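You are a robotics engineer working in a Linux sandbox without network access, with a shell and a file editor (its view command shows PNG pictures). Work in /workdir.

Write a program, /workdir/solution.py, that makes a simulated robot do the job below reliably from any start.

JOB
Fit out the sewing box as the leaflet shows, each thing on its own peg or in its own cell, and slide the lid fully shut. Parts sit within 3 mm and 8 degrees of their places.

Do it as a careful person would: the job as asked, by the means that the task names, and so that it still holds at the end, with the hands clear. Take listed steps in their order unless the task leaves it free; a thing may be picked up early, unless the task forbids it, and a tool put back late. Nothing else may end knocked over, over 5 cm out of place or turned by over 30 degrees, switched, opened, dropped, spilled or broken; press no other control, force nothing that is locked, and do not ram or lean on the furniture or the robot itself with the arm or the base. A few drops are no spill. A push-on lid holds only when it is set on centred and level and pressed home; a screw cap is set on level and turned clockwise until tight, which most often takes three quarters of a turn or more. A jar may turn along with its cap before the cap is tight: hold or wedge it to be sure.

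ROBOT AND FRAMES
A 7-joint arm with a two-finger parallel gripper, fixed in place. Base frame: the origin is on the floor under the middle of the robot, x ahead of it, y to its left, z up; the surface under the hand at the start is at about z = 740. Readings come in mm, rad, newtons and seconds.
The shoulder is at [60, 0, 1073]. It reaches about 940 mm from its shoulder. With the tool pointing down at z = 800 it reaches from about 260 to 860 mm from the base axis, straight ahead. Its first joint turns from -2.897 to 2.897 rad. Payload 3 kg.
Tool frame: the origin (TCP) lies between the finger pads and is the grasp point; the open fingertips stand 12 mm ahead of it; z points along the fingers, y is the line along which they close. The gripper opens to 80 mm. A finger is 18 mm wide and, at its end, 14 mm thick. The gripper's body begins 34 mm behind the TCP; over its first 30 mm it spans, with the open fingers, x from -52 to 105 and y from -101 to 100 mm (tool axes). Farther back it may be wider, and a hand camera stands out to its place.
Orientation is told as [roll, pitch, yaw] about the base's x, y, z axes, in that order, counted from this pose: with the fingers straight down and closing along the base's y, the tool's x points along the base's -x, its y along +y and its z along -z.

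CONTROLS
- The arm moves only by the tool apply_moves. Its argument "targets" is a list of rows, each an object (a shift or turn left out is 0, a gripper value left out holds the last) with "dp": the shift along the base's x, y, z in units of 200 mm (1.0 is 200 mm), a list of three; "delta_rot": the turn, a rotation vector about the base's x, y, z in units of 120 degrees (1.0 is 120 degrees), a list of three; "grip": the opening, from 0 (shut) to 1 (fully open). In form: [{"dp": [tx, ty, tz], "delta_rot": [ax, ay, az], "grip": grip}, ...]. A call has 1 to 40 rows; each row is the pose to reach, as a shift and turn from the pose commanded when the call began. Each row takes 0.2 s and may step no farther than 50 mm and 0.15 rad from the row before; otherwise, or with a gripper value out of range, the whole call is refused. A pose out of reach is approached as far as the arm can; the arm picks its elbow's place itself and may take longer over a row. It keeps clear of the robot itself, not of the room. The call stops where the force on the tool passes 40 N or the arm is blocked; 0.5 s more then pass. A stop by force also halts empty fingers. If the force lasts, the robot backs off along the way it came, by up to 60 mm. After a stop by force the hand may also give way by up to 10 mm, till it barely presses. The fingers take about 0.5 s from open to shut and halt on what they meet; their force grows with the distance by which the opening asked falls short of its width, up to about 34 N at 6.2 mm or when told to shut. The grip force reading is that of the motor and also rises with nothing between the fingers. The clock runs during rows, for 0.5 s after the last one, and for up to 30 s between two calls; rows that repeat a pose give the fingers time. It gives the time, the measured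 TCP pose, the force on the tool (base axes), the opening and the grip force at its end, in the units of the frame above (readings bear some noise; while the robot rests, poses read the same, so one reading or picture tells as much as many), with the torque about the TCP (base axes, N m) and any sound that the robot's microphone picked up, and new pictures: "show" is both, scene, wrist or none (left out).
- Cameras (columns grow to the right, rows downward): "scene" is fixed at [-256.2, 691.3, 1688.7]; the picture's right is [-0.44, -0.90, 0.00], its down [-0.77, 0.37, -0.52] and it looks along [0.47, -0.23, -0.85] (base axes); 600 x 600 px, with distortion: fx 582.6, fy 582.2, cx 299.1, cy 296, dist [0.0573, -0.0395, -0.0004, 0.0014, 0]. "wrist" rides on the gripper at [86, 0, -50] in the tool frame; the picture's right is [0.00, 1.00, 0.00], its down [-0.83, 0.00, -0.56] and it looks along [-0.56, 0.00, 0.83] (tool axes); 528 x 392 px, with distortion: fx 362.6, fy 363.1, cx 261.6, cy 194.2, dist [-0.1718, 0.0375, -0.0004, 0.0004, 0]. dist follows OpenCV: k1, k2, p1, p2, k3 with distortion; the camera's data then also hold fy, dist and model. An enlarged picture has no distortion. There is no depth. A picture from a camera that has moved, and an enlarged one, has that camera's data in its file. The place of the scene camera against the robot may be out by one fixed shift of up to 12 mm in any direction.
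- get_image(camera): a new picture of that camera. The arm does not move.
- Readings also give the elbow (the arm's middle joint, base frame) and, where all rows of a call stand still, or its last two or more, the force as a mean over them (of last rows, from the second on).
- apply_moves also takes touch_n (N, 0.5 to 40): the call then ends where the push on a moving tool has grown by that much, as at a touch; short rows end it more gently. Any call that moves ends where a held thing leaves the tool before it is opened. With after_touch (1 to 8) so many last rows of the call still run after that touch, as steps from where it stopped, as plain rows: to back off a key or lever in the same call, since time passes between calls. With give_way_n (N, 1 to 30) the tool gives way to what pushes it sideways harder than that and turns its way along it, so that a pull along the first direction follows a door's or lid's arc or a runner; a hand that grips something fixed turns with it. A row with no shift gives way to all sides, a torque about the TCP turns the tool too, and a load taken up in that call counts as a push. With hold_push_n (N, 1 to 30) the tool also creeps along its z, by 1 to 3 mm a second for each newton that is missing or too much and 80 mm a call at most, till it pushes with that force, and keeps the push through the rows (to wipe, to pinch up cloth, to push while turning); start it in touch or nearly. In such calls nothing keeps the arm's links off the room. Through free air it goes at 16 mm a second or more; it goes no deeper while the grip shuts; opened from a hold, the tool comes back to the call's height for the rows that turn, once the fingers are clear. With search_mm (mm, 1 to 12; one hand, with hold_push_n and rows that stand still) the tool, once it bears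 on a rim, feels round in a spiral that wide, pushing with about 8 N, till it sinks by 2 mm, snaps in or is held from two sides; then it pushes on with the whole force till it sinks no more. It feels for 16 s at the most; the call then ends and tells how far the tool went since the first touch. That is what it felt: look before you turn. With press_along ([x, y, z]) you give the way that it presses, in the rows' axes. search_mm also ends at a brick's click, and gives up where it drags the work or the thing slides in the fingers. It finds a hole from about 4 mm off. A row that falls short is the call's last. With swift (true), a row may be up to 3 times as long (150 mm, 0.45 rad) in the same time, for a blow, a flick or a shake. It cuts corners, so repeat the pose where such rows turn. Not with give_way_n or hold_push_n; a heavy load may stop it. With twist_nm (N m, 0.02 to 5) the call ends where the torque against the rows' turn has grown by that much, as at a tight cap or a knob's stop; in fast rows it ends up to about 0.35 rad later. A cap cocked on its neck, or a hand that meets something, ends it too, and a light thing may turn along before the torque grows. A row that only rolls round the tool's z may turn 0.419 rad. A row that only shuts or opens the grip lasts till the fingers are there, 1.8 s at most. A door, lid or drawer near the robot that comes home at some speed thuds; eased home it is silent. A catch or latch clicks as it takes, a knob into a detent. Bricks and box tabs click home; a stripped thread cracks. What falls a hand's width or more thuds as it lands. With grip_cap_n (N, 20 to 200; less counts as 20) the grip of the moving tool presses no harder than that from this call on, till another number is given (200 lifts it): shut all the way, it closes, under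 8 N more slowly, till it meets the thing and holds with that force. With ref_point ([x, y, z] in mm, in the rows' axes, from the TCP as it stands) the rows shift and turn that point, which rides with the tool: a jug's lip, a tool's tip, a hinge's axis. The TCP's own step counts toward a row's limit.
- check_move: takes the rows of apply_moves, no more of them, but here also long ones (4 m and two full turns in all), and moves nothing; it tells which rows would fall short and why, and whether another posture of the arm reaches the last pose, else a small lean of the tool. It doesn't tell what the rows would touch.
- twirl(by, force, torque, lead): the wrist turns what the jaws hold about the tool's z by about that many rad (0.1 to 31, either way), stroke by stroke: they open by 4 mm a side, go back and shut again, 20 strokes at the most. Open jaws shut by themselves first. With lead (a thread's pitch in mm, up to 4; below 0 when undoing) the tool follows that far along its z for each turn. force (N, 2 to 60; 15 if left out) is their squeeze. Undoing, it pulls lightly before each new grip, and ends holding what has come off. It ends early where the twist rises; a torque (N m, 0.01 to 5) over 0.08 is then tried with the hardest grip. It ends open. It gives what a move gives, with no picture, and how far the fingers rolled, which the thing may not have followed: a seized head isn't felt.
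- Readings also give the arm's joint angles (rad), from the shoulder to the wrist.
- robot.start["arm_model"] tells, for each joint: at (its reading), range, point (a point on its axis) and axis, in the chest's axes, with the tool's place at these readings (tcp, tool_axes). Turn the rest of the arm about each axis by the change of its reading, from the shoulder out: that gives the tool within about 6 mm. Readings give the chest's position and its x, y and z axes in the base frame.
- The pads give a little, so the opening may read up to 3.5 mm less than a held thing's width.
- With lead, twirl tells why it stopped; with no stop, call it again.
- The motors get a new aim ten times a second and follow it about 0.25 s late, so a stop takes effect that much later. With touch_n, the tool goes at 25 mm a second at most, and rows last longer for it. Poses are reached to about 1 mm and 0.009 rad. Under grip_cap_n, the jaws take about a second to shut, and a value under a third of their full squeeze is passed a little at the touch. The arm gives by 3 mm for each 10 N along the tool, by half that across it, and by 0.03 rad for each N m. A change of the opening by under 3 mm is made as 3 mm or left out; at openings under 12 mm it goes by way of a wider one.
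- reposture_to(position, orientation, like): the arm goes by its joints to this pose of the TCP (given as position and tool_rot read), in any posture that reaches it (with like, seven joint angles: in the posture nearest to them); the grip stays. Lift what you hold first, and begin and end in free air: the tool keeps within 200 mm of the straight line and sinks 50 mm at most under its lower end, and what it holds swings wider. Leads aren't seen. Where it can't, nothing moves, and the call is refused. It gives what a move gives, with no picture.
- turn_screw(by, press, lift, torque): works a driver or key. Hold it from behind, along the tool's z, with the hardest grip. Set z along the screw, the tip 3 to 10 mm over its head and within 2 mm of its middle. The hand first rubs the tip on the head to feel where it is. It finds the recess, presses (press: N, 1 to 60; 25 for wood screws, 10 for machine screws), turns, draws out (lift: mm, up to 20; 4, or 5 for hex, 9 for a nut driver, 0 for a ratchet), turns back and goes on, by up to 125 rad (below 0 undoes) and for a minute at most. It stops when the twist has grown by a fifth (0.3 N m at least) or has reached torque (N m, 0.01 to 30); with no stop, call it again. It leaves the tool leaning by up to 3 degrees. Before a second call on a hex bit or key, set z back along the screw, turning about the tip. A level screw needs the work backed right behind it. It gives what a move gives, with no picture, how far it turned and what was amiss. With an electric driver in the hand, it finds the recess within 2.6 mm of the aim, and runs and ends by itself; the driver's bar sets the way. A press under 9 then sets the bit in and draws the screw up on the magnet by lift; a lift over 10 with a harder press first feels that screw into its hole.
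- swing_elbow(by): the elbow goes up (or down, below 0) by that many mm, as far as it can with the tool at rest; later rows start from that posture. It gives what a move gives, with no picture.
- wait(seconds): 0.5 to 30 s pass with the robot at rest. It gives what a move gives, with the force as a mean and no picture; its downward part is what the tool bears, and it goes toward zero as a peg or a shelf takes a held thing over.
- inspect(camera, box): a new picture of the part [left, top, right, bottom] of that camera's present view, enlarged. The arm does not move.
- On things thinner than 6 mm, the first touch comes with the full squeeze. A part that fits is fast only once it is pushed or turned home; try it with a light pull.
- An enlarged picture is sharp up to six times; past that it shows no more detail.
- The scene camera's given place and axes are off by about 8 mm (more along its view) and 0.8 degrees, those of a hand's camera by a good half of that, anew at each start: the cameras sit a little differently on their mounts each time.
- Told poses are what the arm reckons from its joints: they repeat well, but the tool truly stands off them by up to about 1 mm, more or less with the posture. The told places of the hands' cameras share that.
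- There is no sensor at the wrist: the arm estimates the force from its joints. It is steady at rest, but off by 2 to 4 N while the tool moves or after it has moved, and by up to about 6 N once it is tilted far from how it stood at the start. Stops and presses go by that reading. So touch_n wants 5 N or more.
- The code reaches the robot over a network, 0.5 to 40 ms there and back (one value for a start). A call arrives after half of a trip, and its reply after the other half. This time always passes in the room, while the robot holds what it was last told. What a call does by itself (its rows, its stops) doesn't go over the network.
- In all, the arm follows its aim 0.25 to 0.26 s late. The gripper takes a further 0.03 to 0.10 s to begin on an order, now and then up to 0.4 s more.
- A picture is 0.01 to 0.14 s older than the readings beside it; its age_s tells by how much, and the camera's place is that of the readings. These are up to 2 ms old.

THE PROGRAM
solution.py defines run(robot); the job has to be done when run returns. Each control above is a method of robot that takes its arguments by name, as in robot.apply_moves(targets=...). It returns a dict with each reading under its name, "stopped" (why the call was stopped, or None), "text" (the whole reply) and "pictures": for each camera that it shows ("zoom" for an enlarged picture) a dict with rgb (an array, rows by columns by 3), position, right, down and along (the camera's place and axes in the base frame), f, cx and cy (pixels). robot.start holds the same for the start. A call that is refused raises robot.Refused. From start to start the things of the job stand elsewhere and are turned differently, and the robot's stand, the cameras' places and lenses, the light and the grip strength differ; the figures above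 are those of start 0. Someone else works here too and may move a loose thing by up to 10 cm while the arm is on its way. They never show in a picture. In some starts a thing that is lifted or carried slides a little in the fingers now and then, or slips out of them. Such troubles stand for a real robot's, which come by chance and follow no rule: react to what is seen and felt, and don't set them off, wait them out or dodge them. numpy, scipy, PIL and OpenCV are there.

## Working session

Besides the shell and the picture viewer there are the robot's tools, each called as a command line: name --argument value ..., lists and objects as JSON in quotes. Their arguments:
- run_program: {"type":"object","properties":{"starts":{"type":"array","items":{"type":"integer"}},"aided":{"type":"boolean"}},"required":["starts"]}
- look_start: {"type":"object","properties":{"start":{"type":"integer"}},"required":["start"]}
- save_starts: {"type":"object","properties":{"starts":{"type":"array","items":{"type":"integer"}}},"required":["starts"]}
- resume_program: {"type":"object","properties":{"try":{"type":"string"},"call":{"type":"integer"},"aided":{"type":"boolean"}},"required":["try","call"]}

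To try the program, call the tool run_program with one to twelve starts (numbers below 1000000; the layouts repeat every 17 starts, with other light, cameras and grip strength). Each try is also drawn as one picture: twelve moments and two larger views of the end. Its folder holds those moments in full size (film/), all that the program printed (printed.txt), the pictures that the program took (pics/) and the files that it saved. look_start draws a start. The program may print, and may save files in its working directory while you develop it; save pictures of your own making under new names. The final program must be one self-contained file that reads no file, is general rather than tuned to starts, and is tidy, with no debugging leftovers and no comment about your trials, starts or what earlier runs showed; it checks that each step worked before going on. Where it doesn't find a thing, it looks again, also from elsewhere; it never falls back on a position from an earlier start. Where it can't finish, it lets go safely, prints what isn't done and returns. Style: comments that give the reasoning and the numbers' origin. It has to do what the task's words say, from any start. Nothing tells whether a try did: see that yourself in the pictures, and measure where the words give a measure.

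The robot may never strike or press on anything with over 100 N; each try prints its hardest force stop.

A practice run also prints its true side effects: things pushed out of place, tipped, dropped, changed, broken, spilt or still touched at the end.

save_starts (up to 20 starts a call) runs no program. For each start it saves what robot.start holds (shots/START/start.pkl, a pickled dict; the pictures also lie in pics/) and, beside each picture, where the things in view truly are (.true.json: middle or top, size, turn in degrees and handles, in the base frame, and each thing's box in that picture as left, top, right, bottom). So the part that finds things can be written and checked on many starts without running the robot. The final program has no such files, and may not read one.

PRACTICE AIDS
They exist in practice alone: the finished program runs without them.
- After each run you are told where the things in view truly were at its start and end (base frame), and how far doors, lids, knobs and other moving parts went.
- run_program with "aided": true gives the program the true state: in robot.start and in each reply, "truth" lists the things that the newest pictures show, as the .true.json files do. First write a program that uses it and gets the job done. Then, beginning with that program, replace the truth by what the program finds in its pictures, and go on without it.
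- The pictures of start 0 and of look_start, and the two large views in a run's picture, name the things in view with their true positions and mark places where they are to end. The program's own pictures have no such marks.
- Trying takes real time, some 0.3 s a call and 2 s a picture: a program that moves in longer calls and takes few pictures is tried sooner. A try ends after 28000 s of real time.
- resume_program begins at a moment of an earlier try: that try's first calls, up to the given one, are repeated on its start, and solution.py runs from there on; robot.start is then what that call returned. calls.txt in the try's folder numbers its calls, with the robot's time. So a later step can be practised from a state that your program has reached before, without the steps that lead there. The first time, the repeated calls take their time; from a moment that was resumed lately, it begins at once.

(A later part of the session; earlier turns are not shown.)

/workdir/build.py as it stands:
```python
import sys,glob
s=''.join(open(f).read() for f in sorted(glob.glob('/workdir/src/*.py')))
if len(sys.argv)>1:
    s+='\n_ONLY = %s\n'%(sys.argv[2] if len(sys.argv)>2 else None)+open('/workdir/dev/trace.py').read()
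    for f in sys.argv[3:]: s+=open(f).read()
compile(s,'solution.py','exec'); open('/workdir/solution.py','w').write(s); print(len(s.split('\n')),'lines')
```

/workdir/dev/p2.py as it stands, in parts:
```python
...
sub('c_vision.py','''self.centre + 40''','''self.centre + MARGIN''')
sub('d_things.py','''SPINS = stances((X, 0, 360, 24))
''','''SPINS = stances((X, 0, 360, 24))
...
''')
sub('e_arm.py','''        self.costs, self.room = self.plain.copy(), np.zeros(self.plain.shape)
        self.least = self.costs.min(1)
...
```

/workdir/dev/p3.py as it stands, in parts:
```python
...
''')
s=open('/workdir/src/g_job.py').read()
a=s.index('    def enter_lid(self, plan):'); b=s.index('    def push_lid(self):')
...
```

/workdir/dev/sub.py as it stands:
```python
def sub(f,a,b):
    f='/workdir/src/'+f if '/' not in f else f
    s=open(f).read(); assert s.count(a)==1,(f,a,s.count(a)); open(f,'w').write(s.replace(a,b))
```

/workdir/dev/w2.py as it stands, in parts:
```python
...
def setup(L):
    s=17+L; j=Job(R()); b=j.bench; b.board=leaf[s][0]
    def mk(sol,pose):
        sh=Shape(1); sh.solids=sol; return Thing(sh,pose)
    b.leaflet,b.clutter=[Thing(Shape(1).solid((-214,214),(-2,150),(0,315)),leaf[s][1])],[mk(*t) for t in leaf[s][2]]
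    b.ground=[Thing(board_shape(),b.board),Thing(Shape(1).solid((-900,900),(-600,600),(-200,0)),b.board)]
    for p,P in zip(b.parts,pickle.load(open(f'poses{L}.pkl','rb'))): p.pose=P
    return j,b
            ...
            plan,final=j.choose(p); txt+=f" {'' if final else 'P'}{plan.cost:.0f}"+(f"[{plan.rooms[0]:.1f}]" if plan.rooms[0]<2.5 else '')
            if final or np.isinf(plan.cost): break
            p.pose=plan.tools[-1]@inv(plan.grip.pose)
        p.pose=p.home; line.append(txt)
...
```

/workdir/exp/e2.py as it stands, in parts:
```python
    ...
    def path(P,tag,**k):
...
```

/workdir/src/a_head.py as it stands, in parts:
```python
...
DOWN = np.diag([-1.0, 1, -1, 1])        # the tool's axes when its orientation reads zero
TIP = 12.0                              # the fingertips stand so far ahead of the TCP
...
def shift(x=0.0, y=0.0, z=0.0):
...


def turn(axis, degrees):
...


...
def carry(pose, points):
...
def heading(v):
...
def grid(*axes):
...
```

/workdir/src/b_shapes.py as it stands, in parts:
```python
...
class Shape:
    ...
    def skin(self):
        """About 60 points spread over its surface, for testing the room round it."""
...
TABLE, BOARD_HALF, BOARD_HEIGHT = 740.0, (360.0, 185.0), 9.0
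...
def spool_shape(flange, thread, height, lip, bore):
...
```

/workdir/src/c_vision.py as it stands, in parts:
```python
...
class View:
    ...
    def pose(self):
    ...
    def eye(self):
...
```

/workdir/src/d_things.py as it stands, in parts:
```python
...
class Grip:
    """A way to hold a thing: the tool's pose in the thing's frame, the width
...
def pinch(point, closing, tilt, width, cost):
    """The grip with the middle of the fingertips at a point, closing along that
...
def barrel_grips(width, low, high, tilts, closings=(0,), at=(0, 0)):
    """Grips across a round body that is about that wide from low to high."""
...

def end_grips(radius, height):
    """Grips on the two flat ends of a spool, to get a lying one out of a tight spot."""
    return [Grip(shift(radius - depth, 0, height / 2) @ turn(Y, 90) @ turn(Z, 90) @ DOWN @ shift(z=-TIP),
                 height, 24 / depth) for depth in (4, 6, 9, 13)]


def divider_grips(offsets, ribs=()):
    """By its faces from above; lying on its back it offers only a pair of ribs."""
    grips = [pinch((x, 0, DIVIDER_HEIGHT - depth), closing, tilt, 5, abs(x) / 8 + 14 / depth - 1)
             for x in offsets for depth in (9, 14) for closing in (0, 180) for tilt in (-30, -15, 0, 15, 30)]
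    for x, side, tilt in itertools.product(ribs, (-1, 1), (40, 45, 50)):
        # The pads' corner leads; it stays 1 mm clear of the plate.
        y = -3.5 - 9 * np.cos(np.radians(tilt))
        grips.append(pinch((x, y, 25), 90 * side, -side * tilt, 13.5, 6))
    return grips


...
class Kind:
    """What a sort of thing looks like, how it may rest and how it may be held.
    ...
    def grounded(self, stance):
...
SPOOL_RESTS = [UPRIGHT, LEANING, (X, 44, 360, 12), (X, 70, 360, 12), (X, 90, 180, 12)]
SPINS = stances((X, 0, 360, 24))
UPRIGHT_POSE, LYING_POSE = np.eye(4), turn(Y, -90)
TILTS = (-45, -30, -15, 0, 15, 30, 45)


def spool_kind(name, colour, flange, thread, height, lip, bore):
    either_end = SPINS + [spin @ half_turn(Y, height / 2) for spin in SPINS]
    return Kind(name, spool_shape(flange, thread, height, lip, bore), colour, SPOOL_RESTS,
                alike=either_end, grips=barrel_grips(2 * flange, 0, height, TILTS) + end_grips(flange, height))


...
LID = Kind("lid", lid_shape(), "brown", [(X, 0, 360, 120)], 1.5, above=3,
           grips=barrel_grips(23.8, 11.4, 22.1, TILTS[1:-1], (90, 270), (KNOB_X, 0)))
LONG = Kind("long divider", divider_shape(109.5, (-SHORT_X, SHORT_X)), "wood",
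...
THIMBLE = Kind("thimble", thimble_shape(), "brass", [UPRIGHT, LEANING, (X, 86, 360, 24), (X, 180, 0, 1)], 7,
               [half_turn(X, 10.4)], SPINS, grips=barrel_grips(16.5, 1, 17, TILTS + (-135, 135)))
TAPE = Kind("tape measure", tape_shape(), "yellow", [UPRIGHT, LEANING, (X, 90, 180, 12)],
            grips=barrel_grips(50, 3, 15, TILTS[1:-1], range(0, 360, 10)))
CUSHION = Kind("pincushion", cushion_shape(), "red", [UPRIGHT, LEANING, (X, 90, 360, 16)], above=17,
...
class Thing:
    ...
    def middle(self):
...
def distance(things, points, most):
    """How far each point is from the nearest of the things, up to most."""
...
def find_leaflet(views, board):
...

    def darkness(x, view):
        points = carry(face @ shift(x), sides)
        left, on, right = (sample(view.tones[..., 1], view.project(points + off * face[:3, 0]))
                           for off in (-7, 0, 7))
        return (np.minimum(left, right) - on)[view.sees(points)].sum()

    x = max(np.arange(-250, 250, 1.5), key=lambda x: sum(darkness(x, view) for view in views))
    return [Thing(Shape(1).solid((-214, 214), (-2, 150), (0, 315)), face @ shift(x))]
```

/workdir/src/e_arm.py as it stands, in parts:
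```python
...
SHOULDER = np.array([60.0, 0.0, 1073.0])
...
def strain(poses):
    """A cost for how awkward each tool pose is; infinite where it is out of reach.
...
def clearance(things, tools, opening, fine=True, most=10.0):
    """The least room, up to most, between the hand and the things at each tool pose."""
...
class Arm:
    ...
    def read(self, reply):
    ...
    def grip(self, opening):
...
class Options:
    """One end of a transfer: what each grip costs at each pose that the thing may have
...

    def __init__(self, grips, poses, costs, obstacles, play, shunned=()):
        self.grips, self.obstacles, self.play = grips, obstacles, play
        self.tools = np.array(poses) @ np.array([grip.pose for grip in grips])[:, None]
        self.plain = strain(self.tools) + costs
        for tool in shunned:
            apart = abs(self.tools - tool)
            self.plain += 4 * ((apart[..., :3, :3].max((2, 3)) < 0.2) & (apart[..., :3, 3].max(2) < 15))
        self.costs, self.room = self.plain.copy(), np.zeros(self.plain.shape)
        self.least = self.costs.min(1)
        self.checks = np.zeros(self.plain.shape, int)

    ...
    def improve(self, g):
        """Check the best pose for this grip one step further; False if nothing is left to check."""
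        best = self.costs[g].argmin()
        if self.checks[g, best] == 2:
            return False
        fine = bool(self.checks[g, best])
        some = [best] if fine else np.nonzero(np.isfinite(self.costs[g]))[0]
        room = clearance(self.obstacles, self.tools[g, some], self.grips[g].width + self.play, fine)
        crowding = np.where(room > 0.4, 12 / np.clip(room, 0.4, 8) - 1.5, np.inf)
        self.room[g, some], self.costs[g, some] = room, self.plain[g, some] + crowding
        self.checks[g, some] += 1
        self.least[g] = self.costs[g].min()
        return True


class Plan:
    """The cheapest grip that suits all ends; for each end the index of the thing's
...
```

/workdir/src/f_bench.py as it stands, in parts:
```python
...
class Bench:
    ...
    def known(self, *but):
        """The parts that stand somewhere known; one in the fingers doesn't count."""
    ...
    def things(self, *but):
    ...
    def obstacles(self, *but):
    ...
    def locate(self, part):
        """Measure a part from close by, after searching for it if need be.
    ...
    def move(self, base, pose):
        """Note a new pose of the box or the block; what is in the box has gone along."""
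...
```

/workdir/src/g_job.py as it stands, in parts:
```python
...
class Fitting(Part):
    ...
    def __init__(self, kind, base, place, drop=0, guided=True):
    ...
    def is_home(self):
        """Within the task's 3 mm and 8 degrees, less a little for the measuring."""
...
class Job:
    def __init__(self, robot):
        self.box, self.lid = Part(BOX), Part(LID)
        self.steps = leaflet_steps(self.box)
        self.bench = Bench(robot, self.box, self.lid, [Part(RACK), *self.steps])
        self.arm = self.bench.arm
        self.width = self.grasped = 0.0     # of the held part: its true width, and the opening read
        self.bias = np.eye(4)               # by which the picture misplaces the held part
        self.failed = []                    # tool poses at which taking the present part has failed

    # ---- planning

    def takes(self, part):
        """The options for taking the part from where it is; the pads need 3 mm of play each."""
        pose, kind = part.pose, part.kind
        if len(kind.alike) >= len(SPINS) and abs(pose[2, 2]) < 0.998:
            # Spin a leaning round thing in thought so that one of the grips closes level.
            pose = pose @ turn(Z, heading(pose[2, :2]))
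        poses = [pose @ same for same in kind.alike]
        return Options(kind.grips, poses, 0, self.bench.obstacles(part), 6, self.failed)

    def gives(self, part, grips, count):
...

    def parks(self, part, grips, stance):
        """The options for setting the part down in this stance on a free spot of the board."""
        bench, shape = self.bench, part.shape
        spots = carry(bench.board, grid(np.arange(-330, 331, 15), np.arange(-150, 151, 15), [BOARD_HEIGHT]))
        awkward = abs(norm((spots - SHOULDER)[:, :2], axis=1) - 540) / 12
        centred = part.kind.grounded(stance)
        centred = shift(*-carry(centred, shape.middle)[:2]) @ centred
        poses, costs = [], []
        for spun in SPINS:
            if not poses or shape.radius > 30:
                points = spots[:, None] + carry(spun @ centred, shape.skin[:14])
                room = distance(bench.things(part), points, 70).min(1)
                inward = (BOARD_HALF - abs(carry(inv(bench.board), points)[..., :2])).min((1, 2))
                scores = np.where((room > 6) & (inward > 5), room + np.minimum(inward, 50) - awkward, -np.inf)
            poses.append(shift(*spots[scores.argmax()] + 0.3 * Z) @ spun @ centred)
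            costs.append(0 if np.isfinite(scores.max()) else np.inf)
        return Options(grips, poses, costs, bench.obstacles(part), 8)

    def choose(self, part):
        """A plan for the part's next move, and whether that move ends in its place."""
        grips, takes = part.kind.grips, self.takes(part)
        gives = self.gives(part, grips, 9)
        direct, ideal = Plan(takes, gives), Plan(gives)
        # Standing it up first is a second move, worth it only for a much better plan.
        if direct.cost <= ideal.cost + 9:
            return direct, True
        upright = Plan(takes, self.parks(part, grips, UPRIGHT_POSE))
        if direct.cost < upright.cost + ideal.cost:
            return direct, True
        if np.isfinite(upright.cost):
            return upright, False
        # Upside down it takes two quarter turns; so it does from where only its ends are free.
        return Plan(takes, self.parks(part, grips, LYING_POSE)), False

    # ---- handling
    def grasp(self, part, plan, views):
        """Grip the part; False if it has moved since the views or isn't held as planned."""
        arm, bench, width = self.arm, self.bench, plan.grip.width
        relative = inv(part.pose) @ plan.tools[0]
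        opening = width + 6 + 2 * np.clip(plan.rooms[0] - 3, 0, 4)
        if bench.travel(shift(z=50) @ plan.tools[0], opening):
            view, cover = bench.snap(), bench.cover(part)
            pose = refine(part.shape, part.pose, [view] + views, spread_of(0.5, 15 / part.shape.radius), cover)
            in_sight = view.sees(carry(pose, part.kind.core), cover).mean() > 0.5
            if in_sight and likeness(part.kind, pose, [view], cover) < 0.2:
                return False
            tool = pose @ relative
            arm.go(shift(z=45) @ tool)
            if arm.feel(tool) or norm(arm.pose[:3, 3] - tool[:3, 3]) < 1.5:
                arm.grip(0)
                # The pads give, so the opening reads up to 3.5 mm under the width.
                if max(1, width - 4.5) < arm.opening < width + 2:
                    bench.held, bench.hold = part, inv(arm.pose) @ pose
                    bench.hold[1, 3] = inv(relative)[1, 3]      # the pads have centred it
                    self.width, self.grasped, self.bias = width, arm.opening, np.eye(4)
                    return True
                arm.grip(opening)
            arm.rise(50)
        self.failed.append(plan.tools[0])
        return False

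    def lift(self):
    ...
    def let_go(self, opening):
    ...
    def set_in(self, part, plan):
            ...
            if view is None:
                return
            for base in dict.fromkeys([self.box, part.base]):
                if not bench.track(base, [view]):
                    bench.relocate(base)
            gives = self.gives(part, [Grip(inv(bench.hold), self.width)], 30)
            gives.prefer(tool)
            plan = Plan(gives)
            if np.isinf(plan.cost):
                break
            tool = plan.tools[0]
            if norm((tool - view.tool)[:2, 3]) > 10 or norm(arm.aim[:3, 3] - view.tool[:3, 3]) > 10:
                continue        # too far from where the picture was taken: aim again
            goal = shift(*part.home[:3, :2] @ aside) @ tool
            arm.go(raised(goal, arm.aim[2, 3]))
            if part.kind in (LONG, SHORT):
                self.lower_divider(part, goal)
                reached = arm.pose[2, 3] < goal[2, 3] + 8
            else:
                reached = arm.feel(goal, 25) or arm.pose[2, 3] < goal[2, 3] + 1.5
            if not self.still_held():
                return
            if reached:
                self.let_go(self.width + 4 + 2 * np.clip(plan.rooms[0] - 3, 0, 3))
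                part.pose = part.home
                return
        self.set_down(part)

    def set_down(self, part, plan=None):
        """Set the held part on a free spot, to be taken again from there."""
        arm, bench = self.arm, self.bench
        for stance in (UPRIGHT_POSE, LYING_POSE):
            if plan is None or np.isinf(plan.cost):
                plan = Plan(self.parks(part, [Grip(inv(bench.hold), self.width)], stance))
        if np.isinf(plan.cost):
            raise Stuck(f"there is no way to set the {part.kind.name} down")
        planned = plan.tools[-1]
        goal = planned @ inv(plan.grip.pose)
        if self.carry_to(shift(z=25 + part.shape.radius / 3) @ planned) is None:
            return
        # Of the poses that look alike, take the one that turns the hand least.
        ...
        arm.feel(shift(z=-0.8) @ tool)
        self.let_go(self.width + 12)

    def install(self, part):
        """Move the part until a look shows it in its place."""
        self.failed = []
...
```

View /workdir/v/a.png

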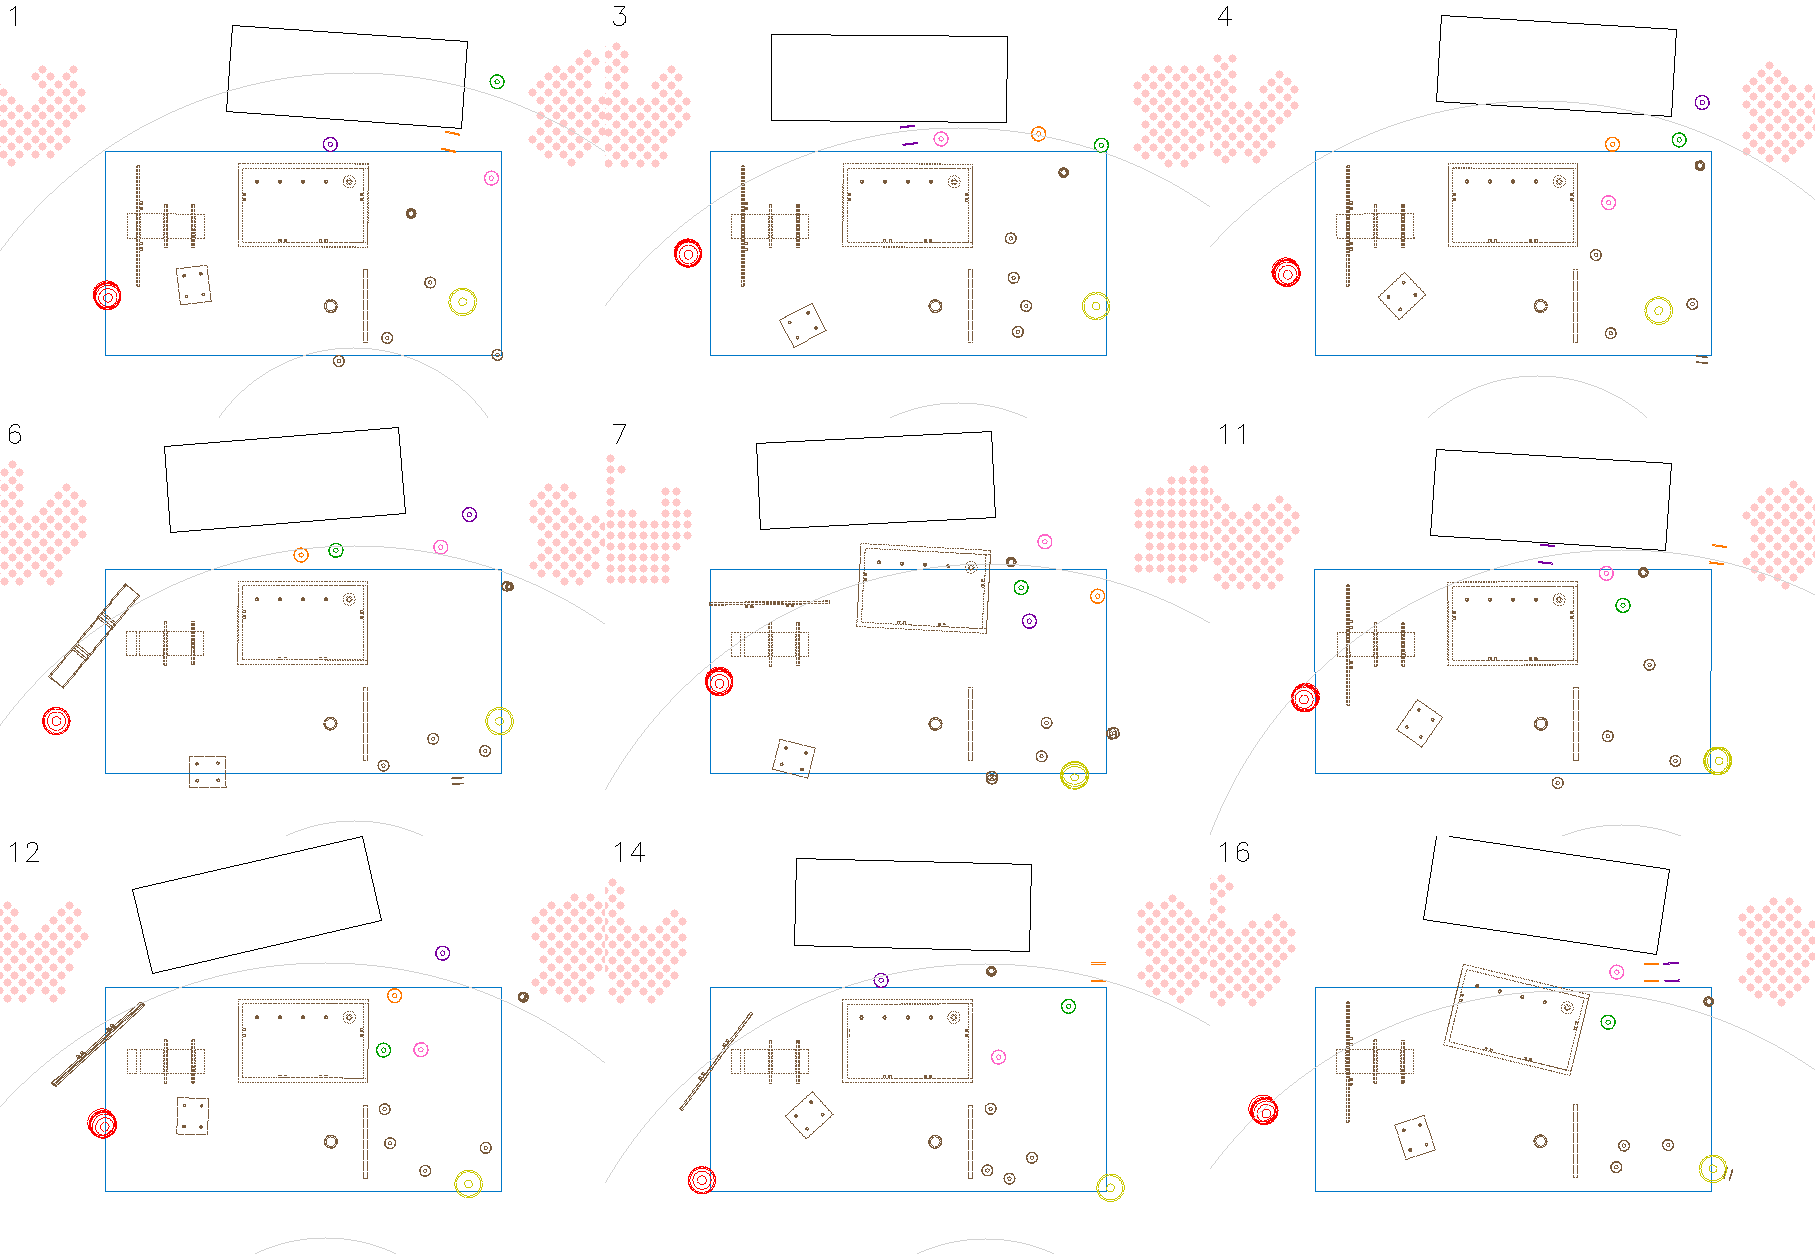

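```bash
cd /workdir && python3 - <<'E'
import sys; sys.path.insert(0,'dev')
from sub import sub
d,e,g='d_things.py','e_arm.py','g_job.py'
sub(d,'''def end_grips(radius, height):''','''def waist_grips(width, z, tilts):
    """Grips across a lying round body at its height z, the fingertips reaching past its axis."""
    return [Grip(shift(z=z) @ turn(Y, side * tilt) @ DOWN @ shift(z=past - TIP), width, 12 / past - 1.5)
            for tilt in tilts for side in (-1, 1) for past in (2, 4, 7)]


def end_grips(radius, height):''')
sub(d,'''    for x, side, tilt in itertools.product(ribs, (-1, 1), (40, 45, 50)):
        # The pads' corner leads; it stays 1 mm clear of the plate.
        y = -3.5 - 9 * np.cos(np.radians(tilt))
        grips.append(pinch((x, y, 25), 90 * side, -side * tilt, 13.5, 6))
''','''    for x, side, tilt in itertools.product(ribs, (-1, 1), (35, 40, 45, 50, 60, 75, 90, 105, 120)):
        # The pads' corner leads, at a height z on the ribs; it stays 1 mm clear of the plate.
        z, cos, sin = 17 if tilt > 50 else 19, np.cos(np.radians(tilt)), np.sin(np.radians(tilt))
        point = x, -3.5 - 9 * abs(cos), z + 9 * sin * np.sign(cos.round(3)) * (tilt <= 50)
        grips.append(pinch(point, 90 * side, -side * tilt, 13.5, 6))
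''')
sub(d,'''    return Kind(name, spool_shape(flange, thread, height, lip, bore), colour, SPOOL_RESTS,
                alike=either_end, grips=barrel_grips(2 * flange, 0, height, TILTS) + end_grips(flange, height))
''','''    grips = (barrel_grips(2 * flange, 0, height, TILTS) + waist_grips(2 * flange, height / 2, (60, 75, 90))
             + end_grips(flange, height))
    return Kind(name, spool_shape(flange, thread, height, lip, bore), colour, SPOOL_RESTS,
                alike=either_end, grips=grips)
''')
sub(d,"grips=barrel_grips(16.5, 1, 17, TILTS + (-135, 135)))","grips=barrel_grips(16.5, 1, 17, TILTS + tuple(range(135, 226, 15)))\n               + waist_grips(16.5, 10, (60, 75, 90, 105)))")
sub(d,"UPRIGHT_POSE, LYING_POSE = np.eye(4), turn(Y, -90)\n","")
sub(e,'''    def __init__(self, grips, poses, costs, obstacles, play, shunned=()):
        self.grips, self.obstacles, self.play = grips, obstacles, play
        self.tools = np.array(poses) @ np.array([grip.pose for grip in grips])[:, None]
        self.plain = strain(self.tools) + costs
''','''    def __init__(self, grips, poses, costs, obstacles, play, shunned=(), rolls=(0,)):
        """With rolls, the pads may also stand askew by so many degrees: closing, they tip the thing."""
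        self.grips, self.obstacles, self.play = grips, obstacles, play
        square = np.array(poses) @ np.array([grip.pose for grip in grips])[:, None]
        self.tools = np.hstack([square @ shift(z=TIP - 3) @ turn(X, roll) @ shift(z=3 - TIP) for roll in rolls])
        askew = np.outer([grip.width for grip in grips], np.repeat(np.abs(rolls), len(poses))) / 50
        self.plain = strain(self.tools) + costs + askew
''')
sub(e,'''        some = [best] if fine else np.nonzero(np.isfinite(self.costs[g]))[0]
''','''        cheapest = np.argsort(self.costs[g])[:50]
        some = [best] if fine else cheapest[(self.checks[g, cheapest] == 0) & np.isfinite(self.costs[g, cheapest])]
''')
sub(g,'''    def takes(self, part):''','''    def takes(self, part, rolls=(0,)):''')
sub(g,"6, self.failed)","6, self.failed, rolls)")
sub(g,"part.kind.grips, self.takes(part)\n","part.kind.grips, self.takes(part, (0, -8, 8, -16, 16))\n")
s=open('src/g_job.py').read()
i,k=s.index("    def parks("),s.index("    def choose(")
s=s[:i]+'''    def parks(self, part, grips, tilt):
        """The options for setting the part down on a free spot of the board, upright (tilt 0)
        or lying (90).  The camera leaves the hand no quarter turn close to the board, so a round
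        part may be let go leaning, by up to half the angle at which it would topple."""
        bench, shape = self.bench, part.shape
        spots = carry(bench.board, grid(np.arange(-330, 331, 15), np.arange(-150, 151, 15), [BOARD_HEIGHT]))
        awkward = abs(norm((spots - SHOULDER)[:, :2], axis=1) - 540) / 12
        rests = [(turn(X, -tilt), 0)]
        if part.kind.is_round:
            leans = np.arange(0, heading([shape.middle[2], shape.solids[:, 3].max()]) / 2 + 1, 15)
            rests = [(turn(Y, side * (tilt + lean)), lean / 10) for lean in leans for side in (-1, 1)]
        poses, costs = [], []
        for (rest, cost), spun in itertools.product(rests, SPINS):
            rest = part.kind.grounded(rest)
            rest = spun @ shift(*-carry(rest, shape.middle)[:2]) @ rest
            if not poses or not part.kind.is_round:
                points = spots[:, None] + carry(rest, shape.skin[:14])
                room = distance(bench.things(part), points, 70).min(1)
                inward = (BOARD_HALF - abs(carry(inv(bench.board), points)[..., :2])).min((1, 2))
                scores = np.where((room > 6) & (inward > 5), room + np.minimum(inward, 50) - awkward, -np.inf)
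            poses.append(shift(*spots[scores.argmax()] + 0.3 * Z) @ rest)
            costs.append(cost if np.isfinite(scores.max()) else np.inf)
        return Options(grips, poses, costs, bench.obstacles(part), 8)

'''+s[k:]
open('src/g_job.py','w').write(s)
sub(g,"self.parks(part, grips, UPRIGHT_POSE))","self.parks(part, grips, 0))")
sub(g,'''        if np.isfinite(upright.cost):
            return upright, False
        # Upside down it takes two quarter turns; so it does from where only its ends are free.
        return Plan(takes, self.parks(part, grips, LYING_POSE)), False
''','''        # Upside down, or lying in a tight spot, it is first laid on a free one: a third move.
        lying = Plan(takes, self.parks(part, grips, 90))
        return (lying if lying.cost + 15 < upright.cost else upright), False
''')
sub(g,"for stance in (UPRIGHT_POSE, LYING_POSE):","for tilt in (0, 90):")
sub(g,"self.width)], stance))","self.width)], tilt))")
sub(g,'''                    bench.held, bench.hold = part, inv(arm.pose) @ pose
                    bench.hold[1, 3] = inv(relative)[1, 3]      # the pads have centred it
''','''                    planned = inv(plan.grip.pose)
                    bench.held, bench.hold = part, inv(arm.pose) @ tool @ planned
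                    bench.hold[1, 3] = planned[1, 3]        # the pads have centred it
''')
E
cd dev; sed -i "s/            p.pose=plan.tools\[-1\]@inv(plan.grip.pose)/            P=plan.tools[-1]@inv(plan.grip.pose); tl=angle(P[:3,2],Z); txt+=f'>{tl:.0f}'; p.pose=P\n            if p.kind.is_round:\n                p.pose=p.kind.grounded(turn(Z,heading(P[:3,2]))@turn(Y,90*(tl>45))); p.pose=shift(*P[:2,3],b.board[2,3]+9)@p.pose/" w2.py
export OMP_NUM_THREADS=1; (timeout 560 python3 w2.py 0 2 4 6 8 10 12 14 16 > o1.txt 2>&1 &) ; timeout 560 python3 w2.py 1 3 5 7 9 11 13 15; sleep 60; cat o1.txt
```

```text
1 16s lon 1|sho 0|sho 0|pin 12|ora(90) P4>90 P7>15 3|gre Pinf[-67.6]|pur 3|thi 10|bob 11|bob 14|bob 14|bob 30[1.5]|bob 16|tap 21|pin 20|lid 0
3 17s lon 1|sho 0|sho 0|pin 12|ora 4|gre 5|pur(90) Pinf[0.0]|thi 10|bob 11|bob 15|bob 15|bob 16|bob 16|tap 21|pin 23|lid 0
5 18s lon 1|sho 0|sho 0|pin 12|ora(90) P16>15 3|gre 3|pur 3|thi 12|bob 11|bob 15|bob 15|bob 16|bob 16|tap 21|pin(15) 23|lid 0
7 13s lon 8|sho 1|sho 0|pin 15|ora 5|gre 4|pur 4|thi 24|bob 11|bob 14|bob 14|bob(36) 21|bob(28) P10[1.6]>15 16|tap(25) 30|pin 25|lid 1
9 16s lon 2|sho 0|sho 0|pin 12|ora 3|gre 7|pur 4|thi 10|bob 11|bob 15|bob 15|bob 17|bob P10>15 16|tap 21|pin 20|lid 0
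11 14s lon 3|sho 1|sho 0|pin 12|ora(90) P20[2.2]>15 3|gre 3|pur(90) Pinf[0.0]|thi 11|bob 11|bob 14|bob 15|bob 16|bob 16|tap(17) 20|pin 21|lid 0
13 22s lon 3|sho 0|sho 0|pin 12|ora 4|gre 11|pur 6|thi 13|bob 11|bob 14|bob 15|bob 17|bob(23) P13[1.6]>15 16|tap 20|pin 20|lid 0
15 19s lon 3|sho 0|sho 0|pin 12|ora 3|gre 3|pur 8|thi 10|bob 11|bob 15|bob 15|bob 16|bob 16|tap(17) 26|pin 21|lid 2
0 15s lon 5|sho 0|sho 0|pin 12|ora 3|gre 3|pur 3|thi 12|bob 11|bob 14|bob 14|bob 16|bob 16|tap 21|pin 22|lid 0
2 18s lon 1|sho 0|sho 0|pin 12|ora 7|gre 3|pur 4|thi 15|bob 11|bob 15|bob 15|bob 16|bob(90) P14>30 16|tap 21|pin 22|lid 0
4 17s lon 1|sho 0|sho 0|pin 12|ora 3|gre 4|pur 18|thi 10|bob 11|bob 15|bob 15|bob 16|bob(90) P6>90 P10>30 16|tap 21|pin(12) 20|lid 0
6 19s lon(90) P7>90 P19>0 1|sho 0|sho 0|pin 13|ora 5|gre 4|pur P10>15 3|thi(19) 11|bob 11|bob 15|bob 15|bob 16|bob(90) P9>30 16|tap 21|pin 22|lid 0
8 21s lon 9|sho 0|sho 4|pin 12|ora 3|gre(85) P11>15 3|pur(90) P4>90 P7>15 3|thi 11|bob 11|bob 15|bob 14|bob(40) 21|bob(82) P7>30 16|tap 21|pin 20|lid 0
10 20s lon 4|sho 0|sho 0|pin 12|ora(90) P5>90 P7>15 3|gre 3|pur 10|thi 11|bob 11|bob 15|bob 15|bob 16|bob(24) 18|tap 21|pin 22|lid 2
12 18s lon 4|sho 0|sho 0|pin 12|ora 3|gre 3|pur 10|thi 13|bob 11|bob 14|bob 14|bob 16|bob 16|tap 21|pin(18) 19|lid 0
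14 17s lon 5|sho 0|sho 0|pin 12|ora(90) P14>90 P7>15 3|gre 3|pur 9|thi 14|bob 11|bob 15|bob 15|bob 16|bob 16|tap 22|pin 20|lid 0
16 14s lon 5|sho 0|sho 0|pin 17|ora(90) Pinf[0.0]|gre 4|pur(90) P21[1.7]>15 4|thi 12|bob 11|bob 15|bob 15|bob 16|bob(90) P14>30 16|tap 21|pin(21) 25|lid 0
```

```bash
cd /workdir/dev && cat > w4.py <<'E'
from w2 import *
for L,i in ((1,5),(3,6),(11,6),(16,4),(16,6),(4,6),(7,7)):
    j,b=setup(L)
    for p in j.steps[:i]: p.pose=p.home
    p=j.steps[i]; o=j.takes(p,(0,-8,8,-16,16)); T=b.leaflet[0].pose@turn(X,30)
    print(L,p.kind.name,'board',carry(inv(b.board),p.middle),'leaflet',carry(inv(T),p.middle),'box',carry(inv(b.box.pose),p.middle),'r',norm((p.middle-SHOULDER)[:2]).round())
    res=[]
    obs={'ground':b.ground,'leaf':b.leaflet,'clut':b.clutter,'box':[b.box],'other':b.known(p,b.box)}
    for g,G in enumerate(o.grips):
        ok=np.nonzero(np.isfinite(o.plain[g]))[0]
        if len(ok):
            r=clearance(o.obstacles,o.tools[g,ok],G.width+6,False)
            res+=[(r[k],g,ok[k]) for k in np.argsort(-r)[:3]]
    res=[(clearance(o.obstacles,o.tools[g,[k]],o.grips[g].width+6)[0],g,k) for _,g,k in sorted(res,reverse=True)[:40]]
    for r,g,k in sorted(res,reverse=True)[:3]:
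        t=o.tools[g,k]; q=inv(b.board)@t
        print(f'   room {r:.1f} g{g} w{o.grips[g].width} gcost {o.grips[g].cost:.1f} plain {o.plain[g,k]:.1f} x {q[:3,0]} z {q[:3,2]}',{n:round(float(clearance(ts,t[None],o.grips[g].width+6)[0]),1) for n,ts in obs.items()})
E
OMP_NUM_THREADS=1 timeout 500 python3 w4.py
```

```text
1 green reel board [352.94 312.13  16.19] leaflet [272.81  88.99  16.19] box [352.43 225.22   7.49] r 825.0
   room -0.7 g19 w25.9 gcost 0.0 plain 13.2 x [1. 0. 0.] z [-0.    0.28 -0.96] {'ground': 10.0, 'leaf': -0.7, 'clut': 7.0, 'box': 10.0, 'other': 10.0}
   room -0.7 g18 w25.9 gcost 0.4 plain 13.1 x [1. 0. 0.] z [-0.    0.28 -0.96] {'ground': 10.0, 'leaf': -0.7, 'clut': 10.0, 'box': 10.0, 'other': 10.0}
   room -0.7 g17 w25.9 gcost 1.4 plain 13.1 x [1. 0. 0.] z [-0.    0.28 -0.96] {'ground': 10.0, 'leaf': -0.7, 'clut': 10.0, 'box': 10.0, 'other': 10.0}
3 purple reel board [  1.57 214.98  12.82] leaflet [ 36.7  -24.02  12.82] box [  1.62 127.67   3.7 ] r 792.0
   room -2.8 g45 w25.9 gcost 1.5 plain 10.7 x [-0.   -0.97 -0.22] z [-0.26  0.22 -0.94] {'ground': -0.4, 'leaf': 10.0, 'clut': 10.0, 'box': 1.0, 'other': -2.8}
   room -3.0 g44 w25.9 gcost 4.5 plain 10.6 x [-0.   -0.97 -0.22] z [-0.26  0.22 -0.94] {'ground': 1.2, 'leaf': 10.0, 'clut': 10.0, 'box': 1.4, 'other': -3.0}
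   room -3.0 g44 w25.9 gcost 4.5 plain 9.2 x [-0.   -0.97 -0.22] z [-0.39  0.21 -0.9 ] {'ground': -2.5, 'leaf': 8.4, 'clut': 10.0, 'box': -2.2, 'other': -3.0}
11 purple reel board [ 61.29 213.39  12.51] leaflet [ -1.85 -20.26  12.51] box [ 61.55 126.09   3.45] r 804.0
   room -2.5 g50 w25.9 gcost 4.5 plain 12.1 x [-0.11 -0.99 -0.  ] z [-0.37  0.04 -0.93] {'ground': -0.8, 'leaf': -2.5, 'clut': 10.0, 'box': 9.3, 'other': 6.5}
   room -2.5 g47 w25.9 gcost 4.5 plain 12.1 x [-0.11 -0.99 -0.  ] z [-0.37  0.04 -0.93] {'ground': -0.8, 'leaf': -2.5, 'clut': 10.0, 'box': 9.3, 'other': 6.5}
   room -2.8 g50 w25.9 gcost 4.5 plain 12.5 x [-0.11 -0.99 -0.  ] z [-0.39  0.04 -0.92] {'ground': -1.1, 'leaf': -2.8, 'clut': 10.0, 'box': 9.4, 'other': 6.0}
16 orange reel board [251.81 212.49  12.29] leaflet [209.63 -33.62  12.29] box [217.98 141.3    3.81] r 848.0
   room -0.2 g53 w34 gcost 6.0 plain 17.2 x [0.97 0.   0.26] z [ 0.25  0.28 -0.93] {'ground': 0.6, 'leaf': -0.2, 'clut': 10.0, 'box': 10.0, 'other': 10.0}
   room -1.3 g54 w34 gcost 4.0 plain 17.2 x [0.97 0.   0.26] z [ 0.25  0.28 -0.93] {'ground': -1.3, 'leaf': -1.2, 'clut': 10.0, 'box': 10.0, 'other': 10.0}
   room -2.2 g0 w25.9 gcost 4.9 plain 13.7 x [0.18 0.71 0.68] z [ 0.09  0.68 -0.73] {'ground': -1.3, 'leaf': 10.0, 'clut': 10.0, 'box': 2.9, 'other': -2.2}
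16 purple reel board [288.3  213.29  12.31] leaflet [245.6  -27.44  12.31] box [253.25 150.69   3.87] r 856.0
   room 5.6 g35 w25.9 gcost 4.5 plain 15.9 x [0.08 0.87 0.48] z [ 0.02  0.48 -0.88] {'ground': 5.6, 'leaf': 10.0, 'clut': 10.0, 'box': 10.0, 'other': 10.0}
   room 4.0 g36 w25.9 gcost 1.5 plain 16.0 x [0.08 0.87 0.48] z [ 0.02  0.48 -0.88] {'ground': 4.0, 'leaf': 10.0, 'clut': 10.0, 'box': 10.0, 'other': 8.8}
   room 2.5 g2 w25.9 gcost 1.4 plain 14.8 x [0.14 0.72 0.68] z [ 0.05  0.68 -0.73] {'ground': 2.5, 'leaf': 10.0, 'clut': 10.0, 'box': 10.0, 'other': 3.9}
4 purple reel board [343.91 274.53  16.2 ] leaflet [269.01  28.01  16.2 ] box [343.82 186.95   7.85] r 851.0
   room 9.6 g11 w25.9 gcost 2.8 plain 14.1 x [ 0.25 -0.93 -0.26] z [ 0.2   0.31 -0.93] {'ground': 10.0, 'leaf': 9.6, 'clut': 10.0, 'box': 10.0, 'other': 10.0}
   room 9.6 g10 w25.9 gcost 4.9 plain 14.0 x [ 0.25 -0.93 -0.26] z [ 0.2   0.31 -0.93] {'ground': 10.0, 'leaf': 9.6, 'clut': 10.0, 'box': 10.0, 'other': 10.0}
   room 8.7 g12 w25.9 gcost 1.4 plain 14.1 x [ 0.25 -0.93 -0.26] z [ 0.2   0.31 -0.93] {'ground': 10.0, 'leaf': 8.7, 'clut': 10.0, 'box': 10.0, 'other': 10.0}
7 thimble board [187.69 198.88   9.17] leaflet [237.84 -82.22   9.17] box [156.48  56.23   0.66] r 803.0
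   room 3.3 g20 w16.5 gcost 4.9 plain 12.2 x [-0.    0.97  0.26] z [-0.28  0.25 -0.93] {'ground': 3.3, 'leaf': 10.0, 'clut': 10.0, 'box': 4.0, 'other': 10.0}
   room 3.3 g10 w16.5 gcost 4.9 plain 9.2 x [ 0.   -0.97 -0.26] z [-0.28  0.25 -0.93] {'ground': 3.3, 'leaf': 10.0, 'clut': 10.0, 'box': 4.0, 'other': 10.0}
   room 3.3 g10 w16.5 gcost 4.9 plain 10.5 x [ 0.25 -0.93 -0.26] z [-0.33  0.17 -0.93] {'ground': 3.3, 'leaf': 10.0, 'clut': 10.0, 'box': 7.2, 'other': 10.0}
```

```bash
cd /workdir && python3 - <<'E'
import sys; sys.path.insert(0,'dev')
from sub import sub
d,e,g='d_things.py','e_arm.py','g_job.py'
sub(d,"TILTS = (-45, -30, -15, 0, 15, 30, 45)\n","TILTS, STEEP_TILTS = [-45, -30, -22, -15, -7, 0, 7, 15, 22, 30, 45], [52, 60, 68, 75, 80, 85, 90]\n")
sub(d,"height / 2, (60, 75, 90))","height / 2, STEEP_TILTS)")
sub(d,"TILTS + tuple(range(135, 226, 15)))","TILTS + list(range(135, 226, 15)))")
sub(d,"waist_grips(16.5, 10, (60, 75, 90, 105))","waist_grips(16.5, 10, STEEP_TILTS + [105])")
sub(d,"barrel_grips(23.8, 11.4, 22.1, TILTS[1:-1],","barrel_grips(23.8, 11.4, 22.1, range(-30, 31, 15),")
sub(d,"barrel_grips(50, 3, 15, TILTS[1:-1],","barrel_grips(50, 3, 15, (-30, -15, -7, 0, 7, 15, 30),")
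sub(d,"(-214, 214)","(-212, 212)")
sub(g,'''    def choose(self, part):
        """A plan for the part's next move, and whether that move ends in its place."""
        grips, takes = part.kind.grips, self.takes(part, (0, -8, 8, -16, 16))
        gives = self.gives(part, grips, 9)
        direct, ideal = Plan(takes, gives), Plan(gives)
        # Standing it up first is a second move, worth it only for a much better plan.
        if direct.cost <= ideal.cost + 9:
            return direct, True
        upright = Plan(takes, self.parks(part, grips, 0))
        if direct.cost < upright.cost + ideal.cost:
            return direct, True
        # Upside down, or lying in a tight spot, it is first laid on a free one: a third move.
        lying = Plan(takes, self.parks(part, grips, 90))
        return (lying if lying.cost + 15 < upright.cost else upright), False
''','''    def plan_aside(self, part, takes):
        """A plan to stand the part on a free spot.  Upside down, or lying in a tight
        place, it may have to be laid there first, which costs another move."""
        upright, lying = (Plan(takes, self.parks(part, part.kind.grips, tilt)) for tilt in (0, 90))
        return lying if lying.cost + 12 < upright.cost else upright

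    def choose(self, part):
        """A plan for the part's next move, and whether that move ends in its place."""
        takes, gives = self.takes(part), self.gives(part, part.kind.grips, 9)
        direct, ideal = Plan(takes, gives), Plan(gives)
        # Setting it down on the way is a second move, worth it only for a much better plan.
        if direct.cost <= ideal.cost + 9:
            return direct, True
        aside = self.plan_aside(part, takes)
        return (direct, True) if direct.cost < aside.cost + ideal.cost else (aside, False)
''')
sub(g,'''    def takes(self, part, rolls=(0,)):''','''    def takes(self, part):''')
sub(g,'''        poses = [pose @ same for same in kind.alike]
        return Options(kind.grips''','''        poses = [pose @ same for same in kind.alike]
        rolls = (0,) if kind is LID else (0, -8, 8, -16, 16)
        return Options(kind.grips''')
sub(g,'''            if np.isinf(plan.cost):
                return False
            if self.grasp(part, plan, views) and self.lift():
                (self.set_in if final else self.set_down)(part, plan)
        return False
''','''            if np.isinf(plan.cost):
                if not self.make_room(part):
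                    return False
            elif self.grasp(part, plan, views) and self.lift():
                (self.set_in if final else self.set_down)(part, plan)
        return False

    def make_room(self, part):
        """Move a loose neighbour away from a part that the hand can't get at; False if there is none."""
        def gap(other):
            return distance([part], carry(other.pose, other.shape.skin), 200).min()

        loose = [other for other in self.bench.known(part) if other in self.steps and not other.is_home()]
        for other in sorted(loose, key=gap):
            if gap(other) < 60 and (views := self.bench.locate(other)):
                plan = self.plan_aside(other, self.takes(other))
                if np.isfinite(plan.cost):
                    if self.grasp(other, plan, views) and self.lift():
                        self.set_down(other, plan)
                    self.bench.locate(other)
                    return True
        return False
''')
E
cd dev; sed -i 's/(-214,214)/(-212,212)/' w2.py
sed -i "s/            if final or np.isinf(plan.cost): break/            if np.isinf(plan.cost) and L==16 and i==0: j.steps[6].pose=shift(*carry(b.board,(250,0,9))); continue\n            if final or np.isinf(plan.cost): break/" w2.py
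export OMP_NUM_THREADS=1; (timeout 560 python3 w2.py 0 2 4 6 8 10 12 14 16 > o1.txt 2>&1 &) ; timeout 560 python3 w2.py 1 3 5 7 9 11 13 15; sleep 60; cat o1.txt
```

```text
1 34s lon 1|sho 0|sho 0|pin 12|ora(90) P11>15 3|gre 20|pur 3|thi 10|bob 11|bob 14|bob 14|bob P14[1.3]>0 16|bob 16|tap 19|pin 19|lid 0
3 33s lon 1|sho 0|sho 0|pin 12|ora 4|gre 5|pur(90) P9>90 P7>15 3|thi 10|bob 11|bob 15|bob 15|bob 16|bob 16|tap 19|pin 21|lid 0
5 34s lon 1|sho 0|sho 0|pin 12|ora(90) P15>15 3|gre 3|pur 3|thi 11|bob 11|bob 15|bob 15|bob 16|bob 16|tap 19|pin(15) 22|lid 0
7 24s lon 8|sho 1|sho 0|pin 15|ora 5|gre 4|pur 4|thi P15>0 11|bob 11|bob 14|bob 14|bob(36) 21|bob(28) P10[1.6]>15 16|tap(25) 26|pin 22|lid 1
9 31s lon 2|sho 0|sho 0|pin 12|ora 3|gre 7|pur 4|thi 10|bob 11|bob 15|bob 15|bob 17|bob P10>15 16|tap 19|pin 19|lid 0
11 28s lon 3|sho 1|sho 0|pin 12|ora(90) P20[2.2]>15 3|gre 3|pur(90) P6>90 P7>15 3|thi 10|bob 11|bob 14|bob 15|bob 16|bob 16|tap(17) 19|pin 21|lid 0
13 33s lon 3|sho 0|sho 0|pin 12|ora 3|gre 9|pur 5|thi 13|bob 11|bob 14|bob 15|bob 17|bob(23) P13[1.3]>15 16|tap 19|pin 19|lid 0
15 31s lon 3|sho 0|sho 0|pin 12|ora 3|gre 3|pur 8|thi 10|bob 11|bob 15|bob 15|bob 16|bob 16|tap(17) 25|pin 20|lid 2
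0 26s lon 5|sho 0|sho 0|pin 12|ora 3|gre 3|pur 3|thi 12|bob 11|bob 14|bob 14|bob 16|bob 16|tap 19|pin 20|lid 0
2 37s lon 1|sho 0|sho 0|pin 12|ora 7|gre 3|pur 3|thi 13|bob 11|bob 15|bob 15|bob 16|bob(90) P14>30 16|tap 19|pin 20|lid 0
4 42s lon 1|sho 0|sho 0|pin 12|ora 3|gre 3|pur P10>0 3|thi 10|bob 11|bob 15|bob 15|bob 16|bob(90) P6>90 P10>30 16|tap 19|pin(12) 20|lid 0
6 40s lon(90) P7>90 P7>90 P7>90 P7>90|sho 0|sho 0|pin 12|ora 5|gre 4|pur P10>15 3|thi(19) 11|bob 11|bob 15|bob 15|bob 16|bob(90) P9>30 16|tap 19|pin 20|lid 0
8 33s lon 9|sho 0|sho 4|pin 12|ora 3|gre(85) P7>15 3|pur(90) P14>15 3|thi 11|bob 11|bob 15|bob 14|bob(40) 21|bob(82) P7>30 16|tap 19|pin 20|lid 0
10 34s lon 4|sho 0|sho 0|pin 12|ora(90) P4>90 P7>15 3|gre 3|pur 9|thi 10|bob 11|bob 15|bob 15|bob 16|bob(24) 18|tap 19|pin 20|lid 2
12 29s lon 4|sho 0|sho 0|pin 12|ora 3|gre 3|pur 8|thi 13|bob 11|bob 14|bob 14|bob 16|bob 16|tap 19|pin(18) 19|lid 0
14 26s lon 5|sho 0|sho 0|pin 12|ora(90) P14[2.3]>90 P7>15 3|gre 3|pur 6|thi 12|bob 11|bob 15|bob 15|bob 16|bob 16|tap 20|pin 19|lid 0
16 30s lon 5|sho 0|sho 0|pin 16|ora(90) Pinf[0.0] P13>15 4|gre 4|pur 4|thi 12|bob 11|bob 15|bob 15|bob 16|bob(90) P14>30 16|tap 19|pin(21) 22|lid 0
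```

```bash
cd /workdir && python3 - <<'E'
import sys; sys.path.insert(0,'dev')
from sub import sub
d,e,g='d_things.py','e_arm.py','g_job.py'
sub(d,'''        # The pads' corner leads, at a height z on the ribs; it stays 1 mm clear of the plate.
        z, cos, sin = 17 if tilt > 50 else 19, np.cos(np.radians(tilt)), np.sin(np.radians(tilt))
        point = x, -3.5 - 9 * abs(cos), z + 9 * sin * np.sign(cos.round(3)) * (tilt <= 50)
''','''        # The pads' corner leads; it stays 1 mm clear of the plate.
        point = x, -3.5 - 9 * abs(np.cos(np.radians(tilt))), 24 if tilt <= 50 else 17
''')
sub(g,'''        upright, lying = (Plan(takes, self.parks(part, part.kind.grips, tilt)) for tilt in (0, 90))
        return lying if lying.cost + 12 < upright.cost else upright
''','''        upright, lying = (Plan(takes, self.parks(part, part.kind.grips, tilt)) for tilt in (0, 90))
        return lying if lying.cost + (100 if part in self.parked else 12) < upright.cost else upright
''')
sub(g,'''        self.failed = []                    # tool poses at which taking the present part has failed
''','''        self.failed = []                    # tool poses at which taking the present part has failed
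        self.parked = set()                 # the parts that have been set on a free spot
''')
sub(g,'''        self.let_go(self.width + 12)

    def install''','''        self.let_go(self.width + 12)
        self.parked.add(part)

    def install''')
E
cd dev; OMP_NUM_THREADS=1 timeout 560 python3 w2.py 6; cd ..; python3 build.py dev
```

```text
6 35s lon(90) P7>90 P7>90 P7>90 P7>90|sho 0|sho 0|pin 12|ora 5|gre 4|pur P10>15 3|thi(19) 11|bob 11|bob 15|bob 15|bob 16|bob(90) P9>30 16|tap 19|pin 20|lid 0
2104 lines
```

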